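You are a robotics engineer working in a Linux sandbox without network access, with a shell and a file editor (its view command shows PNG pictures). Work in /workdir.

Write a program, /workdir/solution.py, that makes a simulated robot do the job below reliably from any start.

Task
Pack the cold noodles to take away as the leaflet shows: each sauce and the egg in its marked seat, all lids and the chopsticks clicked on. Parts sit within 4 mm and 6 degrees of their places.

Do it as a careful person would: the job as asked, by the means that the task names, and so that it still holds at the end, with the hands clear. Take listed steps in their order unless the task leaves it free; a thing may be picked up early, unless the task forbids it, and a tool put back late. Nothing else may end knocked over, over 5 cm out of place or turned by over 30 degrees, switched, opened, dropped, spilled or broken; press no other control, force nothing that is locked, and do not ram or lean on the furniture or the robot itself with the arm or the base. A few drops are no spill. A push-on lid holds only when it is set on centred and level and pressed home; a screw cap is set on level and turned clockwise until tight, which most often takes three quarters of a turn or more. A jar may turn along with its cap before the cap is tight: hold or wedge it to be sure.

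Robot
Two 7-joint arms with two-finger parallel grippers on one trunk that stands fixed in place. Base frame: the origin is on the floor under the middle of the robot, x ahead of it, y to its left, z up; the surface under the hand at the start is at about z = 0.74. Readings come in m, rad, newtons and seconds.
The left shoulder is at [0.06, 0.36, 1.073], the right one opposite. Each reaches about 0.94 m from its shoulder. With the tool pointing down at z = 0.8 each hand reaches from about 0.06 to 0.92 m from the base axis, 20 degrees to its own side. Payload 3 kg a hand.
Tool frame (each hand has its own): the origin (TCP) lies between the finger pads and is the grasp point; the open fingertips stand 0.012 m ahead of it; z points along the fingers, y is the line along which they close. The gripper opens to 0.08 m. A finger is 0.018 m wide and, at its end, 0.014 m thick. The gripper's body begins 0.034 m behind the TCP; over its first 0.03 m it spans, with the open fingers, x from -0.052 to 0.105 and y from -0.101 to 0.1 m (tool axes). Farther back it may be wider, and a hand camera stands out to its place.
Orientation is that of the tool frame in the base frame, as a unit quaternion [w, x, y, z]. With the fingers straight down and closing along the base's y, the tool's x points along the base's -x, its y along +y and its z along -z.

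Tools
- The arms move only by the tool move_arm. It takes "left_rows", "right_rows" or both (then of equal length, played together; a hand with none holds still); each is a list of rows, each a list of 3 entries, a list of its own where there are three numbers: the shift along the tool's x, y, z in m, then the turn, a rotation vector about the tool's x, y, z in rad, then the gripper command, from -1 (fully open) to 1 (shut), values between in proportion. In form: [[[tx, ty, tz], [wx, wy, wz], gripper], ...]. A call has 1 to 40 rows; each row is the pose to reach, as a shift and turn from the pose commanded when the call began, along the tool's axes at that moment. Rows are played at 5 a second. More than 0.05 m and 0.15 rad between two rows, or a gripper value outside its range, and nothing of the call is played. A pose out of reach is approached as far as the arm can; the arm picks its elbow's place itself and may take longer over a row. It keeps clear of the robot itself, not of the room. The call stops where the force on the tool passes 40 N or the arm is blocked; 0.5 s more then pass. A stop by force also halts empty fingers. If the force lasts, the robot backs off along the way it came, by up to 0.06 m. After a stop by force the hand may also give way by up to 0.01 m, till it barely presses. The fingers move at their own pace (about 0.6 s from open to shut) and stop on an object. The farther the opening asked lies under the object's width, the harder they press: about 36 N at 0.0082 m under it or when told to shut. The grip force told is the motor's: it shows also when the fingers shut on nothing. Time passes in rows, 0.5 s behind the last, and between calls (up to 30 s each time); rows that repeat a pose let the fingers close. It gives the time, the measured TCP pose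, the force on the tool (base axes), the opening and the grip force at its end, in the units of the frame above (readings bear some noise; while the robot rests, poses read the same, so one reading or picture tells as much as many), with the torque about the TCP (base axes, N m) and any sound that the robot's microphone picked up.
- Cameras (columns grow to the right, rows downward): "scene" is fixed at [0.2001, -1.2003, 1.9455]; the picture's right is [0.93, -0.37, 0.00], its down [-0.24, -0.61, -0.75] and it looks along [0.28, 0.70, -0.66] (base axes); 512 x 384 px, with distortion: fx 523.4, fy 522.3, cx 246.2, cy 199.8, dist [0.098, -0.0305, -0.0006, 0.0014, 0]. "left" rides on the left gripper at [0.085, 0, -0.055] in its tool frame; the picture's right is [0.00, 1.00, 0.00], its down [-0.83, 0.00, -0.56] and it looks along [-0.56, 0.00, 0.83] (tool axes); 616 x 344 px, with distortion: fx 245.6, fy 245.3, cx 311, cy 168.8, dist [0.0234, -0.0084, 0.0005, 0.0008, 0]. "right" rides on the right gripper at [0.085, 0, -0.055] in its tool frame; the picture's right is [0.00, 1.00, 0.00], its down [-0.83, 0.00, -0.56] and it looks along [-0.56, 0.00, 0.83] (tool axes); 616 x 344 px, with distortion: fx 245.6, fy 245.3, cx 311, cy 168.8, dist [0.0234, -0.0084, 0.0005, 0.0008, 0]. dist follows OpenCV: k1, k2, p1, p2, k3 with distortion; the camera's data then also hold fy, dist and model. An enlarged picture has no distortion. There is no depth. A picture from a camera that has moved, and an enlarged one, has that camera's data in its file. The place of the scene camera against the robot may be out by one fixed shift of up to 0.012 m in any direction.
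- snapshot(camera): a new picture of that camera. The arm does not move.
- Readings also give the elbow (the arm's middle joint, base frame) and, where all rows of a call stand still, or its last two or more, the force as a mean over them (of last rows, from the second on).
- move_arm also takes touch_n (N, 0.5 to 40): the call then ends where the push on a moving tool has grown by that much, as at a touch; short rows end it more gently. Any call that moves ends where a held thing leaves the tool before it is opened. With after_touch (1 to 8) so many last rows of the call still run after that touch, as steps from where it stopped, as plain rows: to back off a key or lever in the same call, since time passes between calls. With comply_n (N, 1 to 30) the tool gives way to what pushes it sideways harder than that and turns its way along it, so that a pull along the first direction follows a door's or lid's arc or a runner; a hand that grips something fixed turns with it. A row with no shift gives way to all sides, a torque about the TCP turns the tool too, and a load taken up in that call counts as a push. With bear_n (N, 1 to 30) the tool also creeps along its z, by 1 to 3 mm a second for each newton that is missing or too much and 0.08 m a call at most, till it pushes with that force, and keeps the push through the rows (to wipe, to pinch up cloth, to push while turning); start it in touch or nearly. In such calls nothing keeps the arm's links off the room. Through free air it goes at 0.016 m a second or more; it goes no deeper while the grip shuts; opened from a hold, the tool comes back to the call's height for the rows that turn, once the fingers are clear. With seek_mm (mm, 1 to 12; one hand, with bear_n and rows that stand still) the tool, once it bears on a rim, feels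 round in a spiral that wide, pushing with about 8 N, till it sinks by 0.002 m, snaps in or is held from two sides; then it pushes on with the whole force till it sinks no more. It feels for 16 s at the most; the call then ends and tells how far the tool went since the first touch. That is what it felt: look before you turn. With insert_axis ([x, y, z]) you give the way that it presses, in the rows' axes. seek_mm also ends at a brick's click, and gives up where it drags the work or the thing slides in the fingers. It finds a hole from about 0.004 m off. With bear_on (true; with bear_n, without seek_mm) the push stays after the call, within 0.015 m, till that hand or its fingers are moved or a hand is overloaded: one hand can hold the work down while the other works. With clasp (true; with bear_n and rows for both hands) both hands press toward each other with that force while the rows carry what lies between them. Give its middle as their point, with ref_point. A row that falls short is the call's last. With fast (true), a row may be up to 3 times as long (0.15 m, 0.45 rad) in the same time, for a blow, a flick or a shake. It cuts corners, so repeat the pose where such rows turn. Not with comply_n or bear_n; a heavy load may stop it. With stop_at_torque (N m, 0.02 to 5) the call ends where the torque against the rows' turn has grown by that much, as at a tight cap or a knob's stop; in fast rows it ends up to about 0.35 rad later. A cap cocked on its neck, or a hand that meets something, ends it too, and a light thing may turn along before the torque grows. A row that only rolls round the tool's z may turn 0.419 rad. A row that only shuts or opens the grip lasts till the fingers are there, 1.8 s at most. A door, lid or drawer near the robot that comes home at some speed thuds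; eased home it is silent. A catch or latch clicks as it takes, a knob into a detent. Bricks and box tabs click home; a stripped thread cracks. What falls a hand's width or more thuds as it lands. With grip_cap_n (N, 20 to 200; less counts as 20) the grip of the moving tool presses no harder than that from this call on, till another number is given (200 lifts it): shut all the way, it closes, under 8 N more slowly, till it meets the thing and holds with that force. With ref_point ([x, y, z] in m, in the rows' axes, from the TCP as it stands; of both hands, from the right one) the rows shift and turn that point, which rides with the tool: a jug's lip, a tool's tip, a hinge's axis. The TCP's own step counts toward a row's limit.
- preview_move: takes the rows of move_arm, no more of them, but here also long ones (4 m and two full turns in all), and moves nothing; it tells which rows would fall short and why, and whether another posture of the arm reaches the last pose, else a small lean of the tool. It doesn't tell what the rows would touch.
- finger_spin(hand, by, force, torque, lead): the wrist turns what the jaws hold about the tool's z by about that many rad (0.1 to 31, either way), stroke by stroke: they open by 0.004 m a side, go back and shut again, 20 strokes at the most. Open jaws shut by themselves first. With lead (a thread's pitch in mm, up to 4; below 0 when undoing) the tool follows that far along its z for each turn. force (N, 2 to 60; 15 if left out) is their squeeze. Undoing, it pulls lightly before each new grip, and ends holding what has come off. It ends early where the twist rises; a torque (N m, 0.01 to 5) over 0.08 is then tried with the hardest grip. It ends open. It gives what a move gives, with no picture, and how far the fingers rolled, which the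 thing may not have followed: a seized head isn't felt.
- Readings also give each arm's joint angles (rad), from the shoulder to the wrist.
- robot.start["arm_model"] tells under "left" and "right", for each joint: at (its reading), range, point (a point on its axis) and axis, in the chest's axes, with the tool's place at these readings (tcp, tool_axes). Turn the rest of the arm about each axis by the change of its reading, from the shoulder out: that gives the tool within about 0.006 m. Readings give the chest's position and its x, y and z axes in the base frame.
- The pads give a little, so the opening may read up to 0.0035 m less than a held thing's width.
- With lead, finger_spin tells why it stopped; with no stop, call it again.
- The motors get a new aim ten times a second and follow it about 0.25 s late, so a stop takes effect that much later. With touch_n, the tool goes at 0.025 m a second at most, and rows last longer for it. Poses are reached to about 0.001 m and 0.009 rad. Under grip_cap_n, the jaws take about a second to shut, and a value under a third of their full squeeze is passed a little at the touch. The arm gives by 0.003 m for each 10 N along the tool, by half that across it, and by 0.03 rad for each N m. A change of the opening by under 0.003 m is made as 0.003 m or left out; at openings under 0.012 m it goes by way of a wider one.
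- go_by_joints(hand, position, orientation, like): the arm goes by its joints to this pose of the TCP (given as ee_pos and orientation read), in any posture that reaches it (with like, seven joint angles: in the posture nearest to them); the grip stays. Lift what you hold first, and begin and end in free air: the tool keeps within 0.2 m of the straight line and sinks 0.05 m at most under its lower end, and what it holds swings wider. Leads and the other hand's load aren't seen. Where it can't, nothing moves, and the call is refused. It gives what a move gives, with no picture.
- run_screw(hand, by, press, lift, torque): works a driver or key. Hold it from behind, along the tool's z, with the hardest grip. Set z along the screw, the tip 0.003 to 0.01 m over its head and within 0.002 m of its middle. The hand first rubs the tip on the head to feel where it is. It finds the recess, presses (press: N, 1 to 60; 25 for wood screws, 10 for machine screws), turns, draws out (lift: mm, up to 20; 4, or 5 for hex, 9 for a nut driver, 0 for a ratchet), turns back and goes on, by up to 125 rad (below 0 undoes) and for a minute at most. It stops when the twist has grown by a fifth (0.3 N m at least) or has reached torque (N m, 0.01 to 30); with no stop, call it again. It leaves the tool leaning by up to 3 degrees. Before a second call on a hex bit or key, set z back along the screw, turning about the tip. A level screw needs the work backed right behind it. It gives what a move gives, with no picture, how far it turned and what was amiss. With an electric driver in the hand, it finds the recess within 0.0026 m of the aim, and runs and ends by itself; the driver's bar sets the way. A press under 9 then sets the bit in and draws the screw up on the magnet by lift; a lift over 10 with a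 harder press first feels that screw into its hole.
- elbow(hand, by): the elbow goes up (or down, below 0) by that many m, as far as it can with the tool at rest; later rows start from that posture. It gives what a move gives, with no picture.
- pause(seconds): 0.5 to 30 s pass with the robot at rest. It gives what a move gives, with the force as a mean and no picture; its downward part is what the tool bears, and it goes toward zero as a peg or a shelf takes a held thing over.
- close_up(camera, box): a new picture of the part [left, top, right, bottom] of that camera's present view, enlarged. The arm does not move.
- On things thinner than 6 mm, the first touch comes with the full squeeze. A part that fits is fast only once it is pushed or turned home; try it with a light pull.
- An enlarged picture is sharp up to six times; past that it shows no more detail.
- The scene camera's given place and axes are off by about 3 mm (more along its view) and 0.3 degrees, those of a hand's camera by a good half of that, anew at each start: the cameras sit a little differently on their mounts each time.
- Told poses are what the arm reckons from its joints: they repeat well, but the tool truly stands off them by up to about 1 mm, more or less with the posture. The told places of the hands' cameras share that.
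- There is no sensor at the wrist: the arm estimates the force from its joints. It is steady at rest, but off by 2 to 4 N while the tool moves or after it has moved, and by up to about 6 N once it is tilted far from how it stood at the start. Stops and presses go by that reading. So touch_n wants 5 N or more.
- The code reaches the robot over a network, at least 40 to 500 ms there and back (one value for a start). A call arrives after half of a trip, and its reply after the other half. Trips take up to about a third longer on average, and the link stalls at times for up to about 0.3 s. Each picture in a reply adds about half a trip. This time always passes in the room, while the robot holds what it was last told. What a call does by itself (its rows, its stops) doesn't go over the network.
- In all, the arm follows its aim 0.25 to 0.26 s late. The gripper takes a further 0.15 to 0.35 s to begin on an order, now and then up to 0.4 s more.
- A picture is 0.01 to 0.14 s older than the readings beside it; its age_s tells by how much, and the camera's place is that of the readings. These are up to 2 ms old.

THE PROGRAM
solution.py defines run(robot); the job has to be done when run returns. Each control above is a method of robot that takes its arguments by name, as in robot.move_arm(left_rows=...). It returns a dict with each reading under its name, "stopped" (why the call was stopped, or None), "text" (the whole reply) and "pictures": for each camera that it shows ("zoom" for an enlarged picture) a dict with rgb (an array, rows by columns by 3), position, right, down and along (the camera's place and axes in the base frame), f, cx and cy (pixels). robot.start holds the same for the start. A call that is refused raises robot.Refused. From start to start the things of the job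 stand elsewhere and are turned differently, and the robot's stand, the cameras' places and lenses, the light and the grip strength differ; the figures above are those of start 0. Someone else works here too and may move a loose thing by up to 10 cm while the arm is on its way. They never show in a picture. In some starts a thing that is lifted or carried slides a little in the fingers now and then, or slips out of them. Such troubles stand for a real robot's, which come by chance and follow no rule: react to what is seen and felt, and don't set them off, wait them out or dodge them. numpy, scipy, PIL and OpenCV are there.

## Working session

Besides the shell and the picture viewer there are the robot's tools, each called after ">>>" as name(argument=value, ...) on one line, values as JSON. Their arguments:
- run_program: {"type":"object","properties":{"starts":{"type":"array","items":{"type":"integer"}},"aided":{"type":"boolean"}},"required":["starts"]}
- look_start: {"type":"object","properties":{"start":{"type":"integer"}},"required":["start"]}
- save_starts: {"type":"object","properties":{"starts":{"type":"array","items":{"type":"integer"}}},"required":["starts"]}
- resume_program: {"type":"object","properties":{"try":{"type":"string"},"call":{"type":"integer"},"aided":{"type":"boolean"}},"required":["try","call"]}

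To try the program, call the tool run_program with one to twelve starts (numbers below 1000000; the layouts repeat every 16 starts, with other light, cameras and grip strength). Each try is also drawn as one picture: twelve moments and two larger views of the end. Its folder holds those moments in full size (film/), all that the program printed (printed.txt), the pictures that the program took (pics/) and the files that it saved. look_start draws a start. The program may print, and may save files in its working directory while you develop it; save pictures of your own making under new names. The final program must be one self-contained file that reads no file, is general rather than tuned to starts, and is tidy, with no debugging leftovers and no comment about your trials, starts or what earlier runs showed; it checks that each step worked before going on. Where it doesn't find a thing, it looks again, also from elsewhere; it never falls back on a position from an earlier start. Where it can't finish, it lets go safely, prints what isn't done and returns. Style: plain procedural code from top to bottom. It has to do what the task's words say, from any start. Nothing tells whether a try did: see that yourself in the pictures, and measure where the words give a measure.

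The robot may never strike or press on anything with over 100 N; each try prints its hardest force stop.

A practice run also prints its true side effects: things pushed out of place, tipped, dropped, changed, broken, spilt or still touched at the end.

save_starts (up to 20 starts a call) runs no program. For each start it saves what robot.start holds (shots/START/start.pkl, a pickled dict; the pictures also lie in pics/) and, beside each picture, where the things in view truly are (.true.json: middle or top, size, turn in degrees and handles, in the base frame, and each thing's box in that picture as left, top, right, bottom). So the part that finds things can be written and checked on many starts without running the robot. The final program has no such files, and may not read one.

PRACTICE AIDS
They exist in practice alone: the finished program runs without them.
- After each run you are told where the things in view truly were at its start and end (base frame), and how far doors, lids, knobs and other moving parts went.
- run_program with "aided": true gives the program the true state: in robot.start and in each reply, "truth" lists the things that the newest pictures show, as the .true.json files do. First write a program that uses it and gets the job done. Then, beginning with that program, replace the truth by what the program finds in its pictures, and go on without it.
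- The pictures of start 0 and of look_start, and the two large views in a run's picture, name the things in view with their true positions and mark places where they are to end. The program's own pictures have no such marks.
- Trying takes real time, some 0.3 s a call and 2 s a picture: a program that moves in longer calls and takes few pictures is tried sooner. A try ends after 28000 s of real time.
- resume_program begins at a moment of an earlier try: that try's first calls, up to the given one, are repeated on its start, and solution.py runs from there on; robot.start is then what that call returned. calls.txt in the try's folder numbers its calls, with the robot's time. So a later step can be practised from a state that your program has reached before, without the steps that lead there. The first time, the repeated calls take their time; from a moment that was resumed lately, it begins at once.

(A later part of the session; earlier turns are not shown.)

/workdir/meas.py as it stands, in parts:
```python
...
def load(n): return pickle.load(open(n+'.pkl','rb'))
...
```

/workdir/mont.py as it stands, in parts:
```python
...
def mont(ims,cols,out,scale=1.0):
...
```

```bash
cd /workdir && cat src/plan.py t_phys.py t2.py base.py mont.py
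```

```text
# ---------------------------------------------------------------- choosing a grasp

def hand_points(opening):
    """Points on the outside of the hand, in the tool frame."""
    points = [(x, side * (opening / 2 + y), z) for side in (-1, 1) for x in (-0.008, 0, 0.008)
              for y, z in ((0, 0.012), (0.014, 0.012), (0, 0), (0.014, 0), (0.016, -0.008), (0.026, -0.022))]
    points += [(side * x, y, z) for side in (-1, 1) for y in np.linspace(-0.102, 0.102, 13)
               for x, z in ((0.02, -0.034), (0.025, -0.045), (0.028, -0.1))]
    points += [(x, y, z) for y in (-0.014, 0.014)
               for x, z in ((-0.054, -0.04), (-0.054, -0.08), (0.097, -0.046), (0.074, -0.059), (0.113, -0.068))]
    points += [(*(0.055 * heading(a)[:2]), -0.105) for a in range(0, 360, 45)]
    return np.array(points)


def obstacles(skip):
    """The known things as upright cylinders: rows of x, y, radius, top."""
    rows = []
    for name, (foot, yaw) in world.items():
        if name not in skip:
            radius, height = SIZE[kind_of(name)]
            for along in np.linspace(-0.085, 0.085, 9) if name == 'pack' else [0]:
                rows.append((*(foot + along * heading(yaw))[:2], radius, foot[2] + height))
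    return np.array(rows)


def pose_cost(hand, p, yaw, lean, points, things):
    """Grows as the arm nears its limits or the hand nears other things; infinite where the pose won't do."""
    if not -270 < OWN_SIDE[hand] * yaw < 150:
        return np.inf
    stretch, roll, bend = reach_left(hand, p, yaw, lean)
    if stretch < 0.002 or roll < 4 or bend < 12:
        return np.inf
    q = p + points @ frame(yaw, lean).T
    beside = np.hypot(q[:, None, 0] - things[:, 0], q[:, None, 1] - things[:, 1]) - things[:, 2]
    gaps = np.maximum(beside, q[:, None, 2] - things[:, 3]).min(axis=0)
    if gaps.min() < 0.001:
        return np.inf
    near = np.maximum(0, 1 - np.array([stretch / 0.025, roll / 25, bend / 25]))
    return ((near ** 2).sum() + 2 * (np.maximum(0, 1 - gaps / 0.012) ** 2).sum()
            + 0.05 * np.maximum(0, 1 - gaps / 0.03).sum() + 0.0005 * abs(OWN_SIDE[hand] * yaw + 140))


def tip_drop(lean):
    """How far the fingers' lowest edge lies under the TCP."""
    return 0.012 * np.cos(np.radians(lean)) + 0.007 * np.sin(np.radians(lean))


def grips(kind):
    """The hand's yaws against a part that are worth trying; None where any yaw will do."""
    return {'insert': (45, 135, 225, 315), 'dome': (90, 270), 'pack': (0, 180)}.get(kind, (None,))


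def grip_point(kind, foot, yaw, lean):
    """Where the TCP is when it holds a part whose foot is there."""
    if kind == 'egg':
        return foot + 0.024 * UP - 0.0065 * frame(yaw, lean)[:, 2]
    back, tips = {'insert': (0.0025, 0.0065), 'cup': (0, 0.018), 'lid': (0, 0.0015),
                  'dome': (CLIP_OFFSET, DOME_ROOF + 0.002), 'pack': (0.08, 0.001)}[kind]
    return foot + back * heading(yaw) + (tips + tip_drop(lean)) * UP


def best_yaw(hand, kind, place, grip, lean, opening, things):
    """(cost, yaw) of the best way to hold a part at a place."""
    yaws = np.arange(-270, 270, 4) if grip is None else place[1] + grip + np.array([-720, -360, 0, 360])
    points = hand_points(opening)
    return min((pose_cost(hand, grip_point(kind, place[0], yaw, lean), yaw, lean, points, things), yaw)
               for yaw in yaws)


def choose_grasp(name, goal, under=(), hands=('right', 'left')):
    """The best hand, lean and yaws that both take a part up and set it at the goal, or None."""
    kind = kind_of(name)
    wide, _, loose = OPENINGS[kind]
    around_part = obstacles([name, *under] if world[name][0][2] > TABLE + 0.03 else [name])
    around_goal = obstacles([name, *under])
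    if world[name][0][2] > TABLE + 0.03:
        wide = loose + 0.003
    best = None
    for hand in hands:
        for lean in range(5, 50, 5):
            for grip in grips(kind):
                cost, put_yaw = best_yaw(hand, kind, goal, grip, lean, loose, around_goal)
                if cost < np.inf:
                    more, take_yaw = best_yaw(hand, kind, world[name], grip, lean, wide, around_part)
                    cost += more + ((lean - 20) / 35) ** 2
                if cost < (best['cost'] if best else np.inf):
                    best = dict(cost=cost, hand=hand, lean=lean, take_yaw=take_yaw, put_yaw=put_yaw, wide=wide)
    return best


def choose_press(spot, yaws, opening, skip):
    """The best (hand, yaw, lean, TCP) to press straight down on a spot with the fingertips."""
    things, points = obstacles(skip), hand_points(opening)
    options = []
    for hand in ('right', 'left'):
        for lean in range(0, 45, 5):
            for yaw in yaws:
                slope = np.radians(lean)
                p = spot + tip_drop(lean) * UP + (0.012 * np.sin(slope) - 0.007 * np.cos(slope)) * heading(yaw)
                cost = pose_cost(hand, p - 0.003 * UP, yaw, lean, points, things) + (lean / 40) ** 2
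                options.append((cost + 0.3 * (hand != state['busy']) + 0.002 * abs(yaw - state[hand]['yaw']),
                                hand, yaw, lean, p))
    best = min(options, key=lambda option: option[0])
    if best[0] == np.inf:
        raise Trouble('no hand reaches the spot to press')
    return best[1:]

def truth(name):
    return [(t['centre'],t['yaw'],t['tilt']) for t in state['reading'].get('truth',[]) if t['name']==name]
def save(name,pic):
    import pickle
    cv2.imwrite(name+'.png',pic['rgb'][:,:,::-1]); pickle.dump(pic,open(name+'.pkl','wb'))
def snap(h,name):
    r=state['robot'].snapshot(camera=h); save(name,r['pictures'][h]); state['reading']['truth']=r.get('truth',[])
def tell(tag,h):
    r=state['reading']
    extra=[l for l in r['text'].split('\n') if not l.startswith(('left_','right_','chest','time','left j','right j'))]
    a=state[h]
    print(tag,r['time'],h,r[h+'_ee_pos'],'F',r[h+'_contact_force'],'w',r[h+'_grip_width'],r[h+'_finger_force'],'aim',np.round(a['aim'][0],4),'q6,7',r[h+'_joint angles'][5:],'%.3f %.0f'%reach_left(h,tool_pose(h)[0],a['yaw'],a['lean'])[:2],extra)
class Spy:
    def __init__(s,r): s.r=r; s.start=r.start; s.Refused=r.Refused
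    def __getattr__(s,n):
        f=getattr(s.r,n)
        def g(**k):
            r=f(**k)
            for l in r['text'].split('\n'):
                if 'heard' in l or 'out of reach' in l or 'stopped' in l or 'left the' in l: print('   >>',n,r.get('time'),l[:220])
            return r
        return g
def init(robot):
    robot=Spy(robot)
    state.update(robot=robot,reading=robot.start,clicks=0)
    for h in ('left','right'):
        R=tool_pose(h)[1]; yaw=np.degrees(np.arctan2(-R[0,1],R[1,1])); q=robot.start[h+'_joint angles']
        guess=(q[6]-q[0]-q[2])*OWN_SIDE[h]*180/np.pi
        state[h]=dict(yaw=guess+wrap(yaw-guess),lean=np.degrees(np.arcsin(R[2,0])),opening=robot.start[h+'_grip_width'],aim=tool_pose(h))
def seatpos(c,yaw,k):
    return c+0.042*heading(yaw+{'vinegar':45,'chilli':135,'sesame':225,'egg':315}[k])
NAMES={'takeaway bowl':'bowl','sauce insert':'insert','chilli oil cup':'chilli','vinegar cup':'vinegar','sesame paste cup':'sesame','tea egg':'egg','dome lid':'dome','chopstick pack':'pack','cup lid':'lid','egg stand':'stand'}
def tfoot(t):
    return np.array(t['centre'])-UP*t['size'][2]/2
def record(h,tag,**kw):
    import pickle
    r=state['robot'].snapshot(camera=h); n=state['n']=state.get('n',0)+1
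    pickle.dump(dict(pic=r['pictures'][h],truth=r['truth'],hand=h,tool=tool_pose(h),arm=dict(state[h]),width=state['reading'][h+'_grip_width'],world=dict(world),tag=tag,**kw),open('%03d_%s.pkl'%(n,tag.replace(' ','')),'wb'))
    return r['truth']
def tget(T,name):
    c=[t for t in T if NAMES.get(t['name'])==name.split()[0]]
    if not c: return None
    if name in world: c.sort(key=lambda t:np.linalg.norm(tfoot(t)-world[name][0]))
    t=c[0]; return tfoot(t),t['yaw'],t['tilt']
def use(h):
    state['busy']=h; park(OTHER[h])
def seat(k):
    return world['insert'][0]+SEAT_FLOOR*UP+SEAT_CIRCLE*heading(world['insert'][1]+SEAT_ANGLE[k])
def transfer(name,goal_fn,base,under=()):
    kind=kind_of(name); wide,shut,loose=OPENINGS[kind]
    for attempt in range(3):
        g=choose_grasp(name,goal_fn(),under); print('PLAN',name,{k:(round(float(v),2) if k!='hand' else v) for k,v in g.items()} if g else None)
        if not g: raise Trouble(name)
        h,lean=g['hand'],g['lean']; use(h)
        p=grip_point(kind,world[name][0],g['take_yaw'],lean)
        travel(h,p+0.05*UP,g['take_yaw'],lean,g['wide'])
        t=tget(record(h,'hover_'+name),name)
        if t is None:
            T=state['robot'].snapshot(camera='scene')['truth']; t=tget(T,name)
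        moved=np.linalg.norm(t[0]-world[name][0]); world[name]=t[:2]
        if moved>0.006: print('MOVED',name,moved,t); continue
        p=grip_point(kind,world[name][0],g['take_yaw'],lean)
        move(h,p,speed=0.06); tell('down',h); w,f=set_fingers(h,shut); print('  grip',w,f)
        rel=frame(g['take_yaw'],lean).T@(world[name][0]-tool_pose(h)[0])
        goal=goal_fn(); q=grip_point(kind,goal[0],g['put_yaw'],lean)
        top=obstacles([name])[:,3].max(); height=top+0.015+(p-world[name][0])[2]
        view=at_height(q,height)+0.055*heading(g['put_yaw'])*(1.6 if kind=='insert' else 1 if kind in('cup','lid','egg') else 0)
        travel(h,view,g['put_yaw'],lean,speed=0.12,height=height)
        world[name]=(tool_pose(h)[0]+tool_pose(h)[1]@rel,goal[1])
        T=record(h,'held_'+name); t=tget(T,name)
        if t is None or state['reading'][h+'_finger_force']<1:
            print('LOST',name,t); tell('lost',h); T=state['robot'].snapshot(camera='scene')['truth']; t=tget(T,name); print(t)
            world[name]=t[:2]; continue
        rel2=tool_pose(h)[1].T@(t[0]-tool_pose(h)[0]); print('  slip',np.round((rel2-rel)*1000,1),'tilt',t[2],'w',state['reading'][h+'_grip_width'],state['reading'][h+'_finger_force'])
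        for b in base:
            tb=tget(T,b)
            if tb is not None:
                if np.linalg.norm(tb[0]-world[b][0])>0.004: print('MOVED',b,tb[0]-world[b][0])
                world[b]=tb[:2]
        goal=goal_fn(); q=goal[0]-frame(g['put_yaw'],lean)@rel2
        move(h,at_height(q,height),speed=0.1)
        move(h,q+0.012*UP,speed=0.06); move(h,q-0.001*UP,speed=0.02); tell('set',h)
        set_fingers(h,loose); move(h,q+0.045*UP,speed=0.08)
        world[name]=goal
        t=tget(record(h,'put_'+name),name); print('  put',np.round((t[0]-goal[0])*1000,1),t[1:],goal[1])
        world[name]=t[:2]
        return
def press(spot,yaws,opening,skip):
    h,yaw,lean,p=choose_press(spot,yaws,opening,skip); use(h); n=state['clicks']
    travel(h,p+0.015*UP,yaw,lean,opening,height=obstacles([])[:,3].max()+0.04); set_fingers(h,opening)
    move(h,p+0.003*UP,speed=0.04)
    for d in (0.010,0.014,0.018,0.021):
        move(h,p-d*UP,speed=0.015); tell('press %s %d'%(yaw,lean),h)
        if state['clicks']>n or state['reading']['stopped']: break
    move(h,p+0.04*UP,speed=0.06); print('  clicked',state['clicks']-n)
def run(robot):
    init(robot); state['busy']='left'
    for h in ('left','right'):
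        s=OWN_SIDE[h]; use(h)
        for k,(p,yaw,lean) in enumerate((((0.56,0.12*s,1.03),0,0),((0.70,0.2*s,1.0),-170*s,34))):
            travel(h,np.array(p),yaw,lean,0.0); T=record(h,'survey%d'%k)
            for t in T:
                n=NAMES.get(t['name'])
                if n=='lid':
                    if any(np.linalg.norm(world[l][0]-tfoot(t))<0.02 for l in LIDS if l in world): continue
                    n=([l for l in LIDS if l not in world]+[None])[0]
                if n: world[n]=(tfoot(t),t['yaw'])
    try:
        transfer('insert',lambda:(world['bowl'][0]+BOWL_LEDGE*UP,world['bowl'][1]),['bowl'],['bowl'])
        for k in SAUCES: transfer(k,lambda:(seat(k),0),['bowl','insert'],['insert'])
        for l,k in zip(sorted(LIDS,key=lambda l:-world[l][0][1]),SAUCES):
            transfer(l,lambda:(world[k][0]+LID_ON_CUP*UP,0),['bowl','insert',k],[k])
            press(world[l][0]+0.009*UP,np.arange(-270,270,10),0.0,[l,k])
        transfer('egg',lambda:(seat('egg'),0),['bowl','insert'],['insert'])
        transfer('dome',lambda:(world['bowl'][0]+DOME_ON_BOWL*UP,world['insert'][1]),['bowl'])
        ys=world['dome'][1]+90+np.arange(-360,361,180)
        press(world['dome'][0]+DOME_ROOF*UP,ys,0.045,['dome'])
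        record(state['busy'],'pressed_dome')
        transfer('pack',lambda:(world['dome'][0]+DOME_ROOF*UP,world['dome'][1]),['dome'],['dome'])
        press(world['pack'][0]+0.01*UP,ys,0.04,['dome','pack'])
        t=tget(record(state['busy'],'pressed_pack'),'pack'); print(t)
    except Trouble as e: print('TROUBLE',e)
    park('left'); park('right')
import numpy as np, cv2, pickle
from scipy.spatial.transform import Rotation as Rot
S={}
def init(robot):
    S['robot']=robot; S['last']=robot.start; S['cmd']={}; S['grip']={'left':-1.,'right':-1.}
    for h in ('left','right'):
        S['cmd'][h]=pose(h)
        S['grip'][h]=float(np.clip(1-robot.start[h+'_grip_width']/0.04,-1,1))
def pose(h):
    r=S['last']; q=r[h+'_orientation']
    return np.array(r[h+'_ee_pos']),Rot.from_quat([q[1],q[2],q[3],q[0]])
def down(yaw=0,pitch=0):
    return Rot.from_euler('z',yaw,degrees=True)*Rot.from_euler('y',180-pitch,degrees=True)
def go(h,p,R=None,g=None,step=0.045,hold=0,**kw):
    p0,R0=S['cmd'][h]
    R=R0 if R is None else R
    if g is not None: S['grip'][h]=g
    d=R0.inv().apply(np.array(p)-p0); w=(R0.inv()*R).as_rotvec()
    n=int(max(1,np.ceil(np.linalg.norm(d)/step),np.ceil(np.linalg.norm(w)/0.14)))
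    rows=[[list(map(float,d*k/n)),list(map(float,w*k/n)),float(S['grip'][h])] for k in list(range(1,n+1))+[n]*hold]
    r=S['robot'].move_arm(**{h+'_rows':rows},**kw)
    S['last']=r
    S['cmd'][h]=(np.array(p,float),R) if not r['stopped'] else pose(h)
    return r
def save(name,pic):
    cv2.imwrite(name+'.png',pic['rgb'][:,:,::-1]); pickle.dump(pic,open(name+'.pkl','wb'))
def project(pic,P):
    d=np.atleast_2d(P)-pic['position']
    z=d@pic['along']; x=d@pic['right']/z; y=d@pic['down']/z
    if 'dist' in pic:
        k1,k2,p1,p2,k3=pic['dist']; r2=x*x+y*y; k=1+k1*r2+k2*r2*r2+k3*r2**3
        x,y=x*k+2*p1*x*y+p2*(r2+2*x*x),y*k+p1*(r2+2*y*y)+2*p2*x*y
    return np.stack([pic['f']*x+pic['cx'],pic.get('fy',pic['f'])*y+pic['cy']],-1)
def campose(h):
    p,R=pose(h)
    s=S['robot'].start['pictures'][h]
    c=dict(s); c['position']=p+R.apply([0.085,0,-0.055]); c['right']=R.apply([0,1,0]); c['down']=R.apply([-0.8272,0,-0.5619]); c['along']=R.apply([-0.5619,0,0.8272])
    return c
def zoom(h,P,rad,name):
    c=campose(h); u,v=project(c,P)[0]; s=c['f']*rad/((np.array(P)-c['position'])@c['along'])
    b=[max(0,u-s*1.79),max(0,v-s),min(616,u+s*1.79),min(344,v+s)]
    r=S['robot'].close_up(camera=h,box=[int(x) for x in b]); save(name,r['pictures']['zoom'])
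def aim(h,P,dist,elev,yaw=0):
    "camera looks at P from dist at elevation elev"
    R=down(yaw,(90-elev)-34.2)
    al=R.apply([-0.5619,0,0.8272])
    return np.array(P)-al*dist-R.apply([0.085,0,-0.055]),R
import sys,cv2,numpy as np
def mont(ims,cols,out,scale=1.0):
    ims=[cv2.imread(i) if isinstance(i,str) else i for i in ims]
    ims=[cv2.resize(i,None,fx=scale,fy=scale,interpolation=cv2.INTER_AREA if scale<1 else cv2.INTER_CUBIC) for i in ims]
    h=max(i.shape[0] for i in ims);w=max(i.shape[1] for i in ims)
    rows=(len(ims)+cols-1)//cols
    M=np.zeros((rows*h,cols*w,3),np.uint8)
    for k,i in enumerate(ims):
        if i.ndim==2:i=cv2.cvtColor(i,cv2.COLOR_GRAY2BGR)
        M[k//cols*h:k//cols*h+i.shape[0],k%cols*w:k%cols*w+i.shape[1]]=i
    cv2.imwrite(out,M)
if __name__=='__main__':
    mont(sys.argv[4:],int(sys.argv[2]),sys.argv[1],float(sys.argv[3]))
```

```bash
cd /workdir && ls runs runs/014_start3 | head -120; ls shots shots/0 shots/0/*; cat shots/0/pics/000_scene.true.json | head -c 3000
```

```text
runs:
002_start1
003_start0
004_start0
005_start0
006_start0
007_start0
008_start0
009_start0
010_start0
011_start0
012_start0
013_start0
014_start3

runs/014_start3:
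001_survey0.pkl
002_survey1.pkl
003_survey0.pkl
004_survey1.pkl
005_hover_insert.pkl
006_held_insert.pkl
007_put_insert.pkl
008_hover_chilli.pkl
009_held_chilli.pkl
010_put_chilli.pkl
011_hover_vinegar.pkl
012_held_vinegar.pkl
013_put_vinegar.pkl
014_hover_sesame.pkl
015_held_sesame.pkl
016_put_sesame.pkl
017_hover_lid1.pkl
018_held_lid1.pkl
019_put_lid1.pkl
020_hover_lid2.pkl
021_held_lid2.pkl
022_put_lid2.pkl
023_hover_lid3.pkl
024_held_lid3.pkl
025_put_lid3.pkl
026_hover_egg.pkl
027_held_egg.pkl
028_hover_egg.pkl
029_held_egg.pkl
030_put_egg.pkl
031_hover_dome.pkl
032_hover_dome.pkl
033_held_dome.pkl
034_put_dome.pkl
035_pressed_dome.pkl
036_hover_pack.pkl
037_held_pack.pkl
038_put_pack.pkl
039_pressed_pack.pkl
calls.txt
film
film.png
pics
printed.txt
solution.py
shots/0/start.pkl

shots:
0
1
10
11
12
13
14
15
2
3
4
5
6
7
8
9

shots/0:
pics
start.pkl

shots/0/pics:
000_left.json
000_left.png
000_left.true.json
000_right.json
000_right.png
000_right.true.json
000_scene.json
000_scene.png
000_scene.true.json
{"time_s": 0.0, "things": [{"name": "takeaway bowl", "centre": [0.752, 0.051, 0.771], "size": [0.152, 0.152, 0.062], "yaw": -103.0, "tilt": 0, "foot_top_z": [0.74, 0.802], "box": [251, 174, 282, 213]}, {"name": "sauce insert", "centre": [0.695, 0.259, 0.748], "size": [0.144, 0.144, 0.016], "yaw": -88.0, "tilt": 0, "foot_top_z": [0.74, 0.756], "box": [203, 164, 221, 182]}, {"name": "chilli oil cup", "centre": [0.787, -0.208, 0.755], "size": [0.047, 0.047, 0.03], "yaw": -102.0, "tilt": 0, "foot_top_z": [0.74, 0.77], "box": [294, 237, 309, 253]}, {"name": "vinegar cup", "centre": [0.694, -0.293, 0.755], "size": [0.047, 0.047, 0.03], "yaw": -62.0, "tilt": 0, "foot_top_z": [0.74, 0.77], "box": [278, 264, 293, 281]}, {"name": "sesame paste cup", "centre": [0.729, -0.102,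 0.755], "size": [0.047, 0.047, 0.03], "yaw": -100.0, "tilt": 0, "foot_top_z": [0.74, 0.77], "box": [264, 220, 278, 235]}, {"name": "tea egg", "centre": [0.804, -0.086, 0.771], "size": [0.041, 0.041, 0.054], "yaw": -90.0, "tilt": 0, "foot_top_z": [0.744, 0.798], "box": [283, 209, 296, 224]}, {"name": "cup lid", "centre": [0.595, -0.081, 0.744], "size": [0.052, 0.052, 0.009], "yaw": -89.0, "tilt": 0, "foot_top_z": [0.74, 0.749], "box": [221, 231, 238, 243]}, {"name": "cup lid", "centre": [0.59, -0.163, 0.744], "size": [0.052, 0.052, 0.009], "yaw": -81.0, "tilt": 0, "foot_top_z": [0.74, 0.749], "box": [229, 248, 246, 262]}, {"name": "cup lid", "centre": [0.611, -0.277, 0.744], "size": [0.052, 0.052, 0.009], "yaw": -118.0, "tilt": 0, "foot_top_z": [0.74, 0.749], "box": [250, 272, 267, 287]}, {"name": "dome lid", "centre": [0.872, 0.302, 0.775], "size": [0.161, 0.161, 0.07], "yaw": -85.0, "tilt": 0, "foot_top_z": [0.74, 0.81], "box": [249, 131, 283, 166]}, {"name": "chopstick pack", "centre": [0.593, 0.057, 0.757], "size": [0.19, 0.02, 0.01], "yaw": -105.0, "tilt": 0, "foot_top_z": [0.752, 0.762], "box": [210, 189, 220, 228]}, {"name": "chopstick rest", "centre": [0.592, 0.052, 0.746], "size": [0.13, 0.05, 0.012], "yaw": -105.0, "tilt": 0, "foot_top_z": [0.74, 0.752], "box": [207, 197, 224, 226]}, {"name": "egg stand", "centre": [0.804, -0.086, 0.747], "size": [0.06, 0.06, 0.015], "yaw": -90.0, "tilt": 0, "foot_top_z": [0.74, 0.755], "box": [280, 215, 298, 229]}]}
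```

```bash
cd /workdir && python3 -c "
import pickle,glob,cv2
from mont import mont
fs=sorted(glob.glob('runs/014_start3/*.pkl'))
ims=[]
for f in fs:
    d=pickle.load(open(f,'rb')); im=d['pic']['rgb'][:,:,::-1].copy(); cv2.putText(im,f.split('/')[-1],(5,20),0,0.6,(255,0,255),2); ims.append(im)
mont(ims[:12],3,'v/a.png'); mont(ims[12:24],3,'v/b.png'); mont(ims[24:],3,'v/c.png'); print(len(ims))
"
```

```text
39
```

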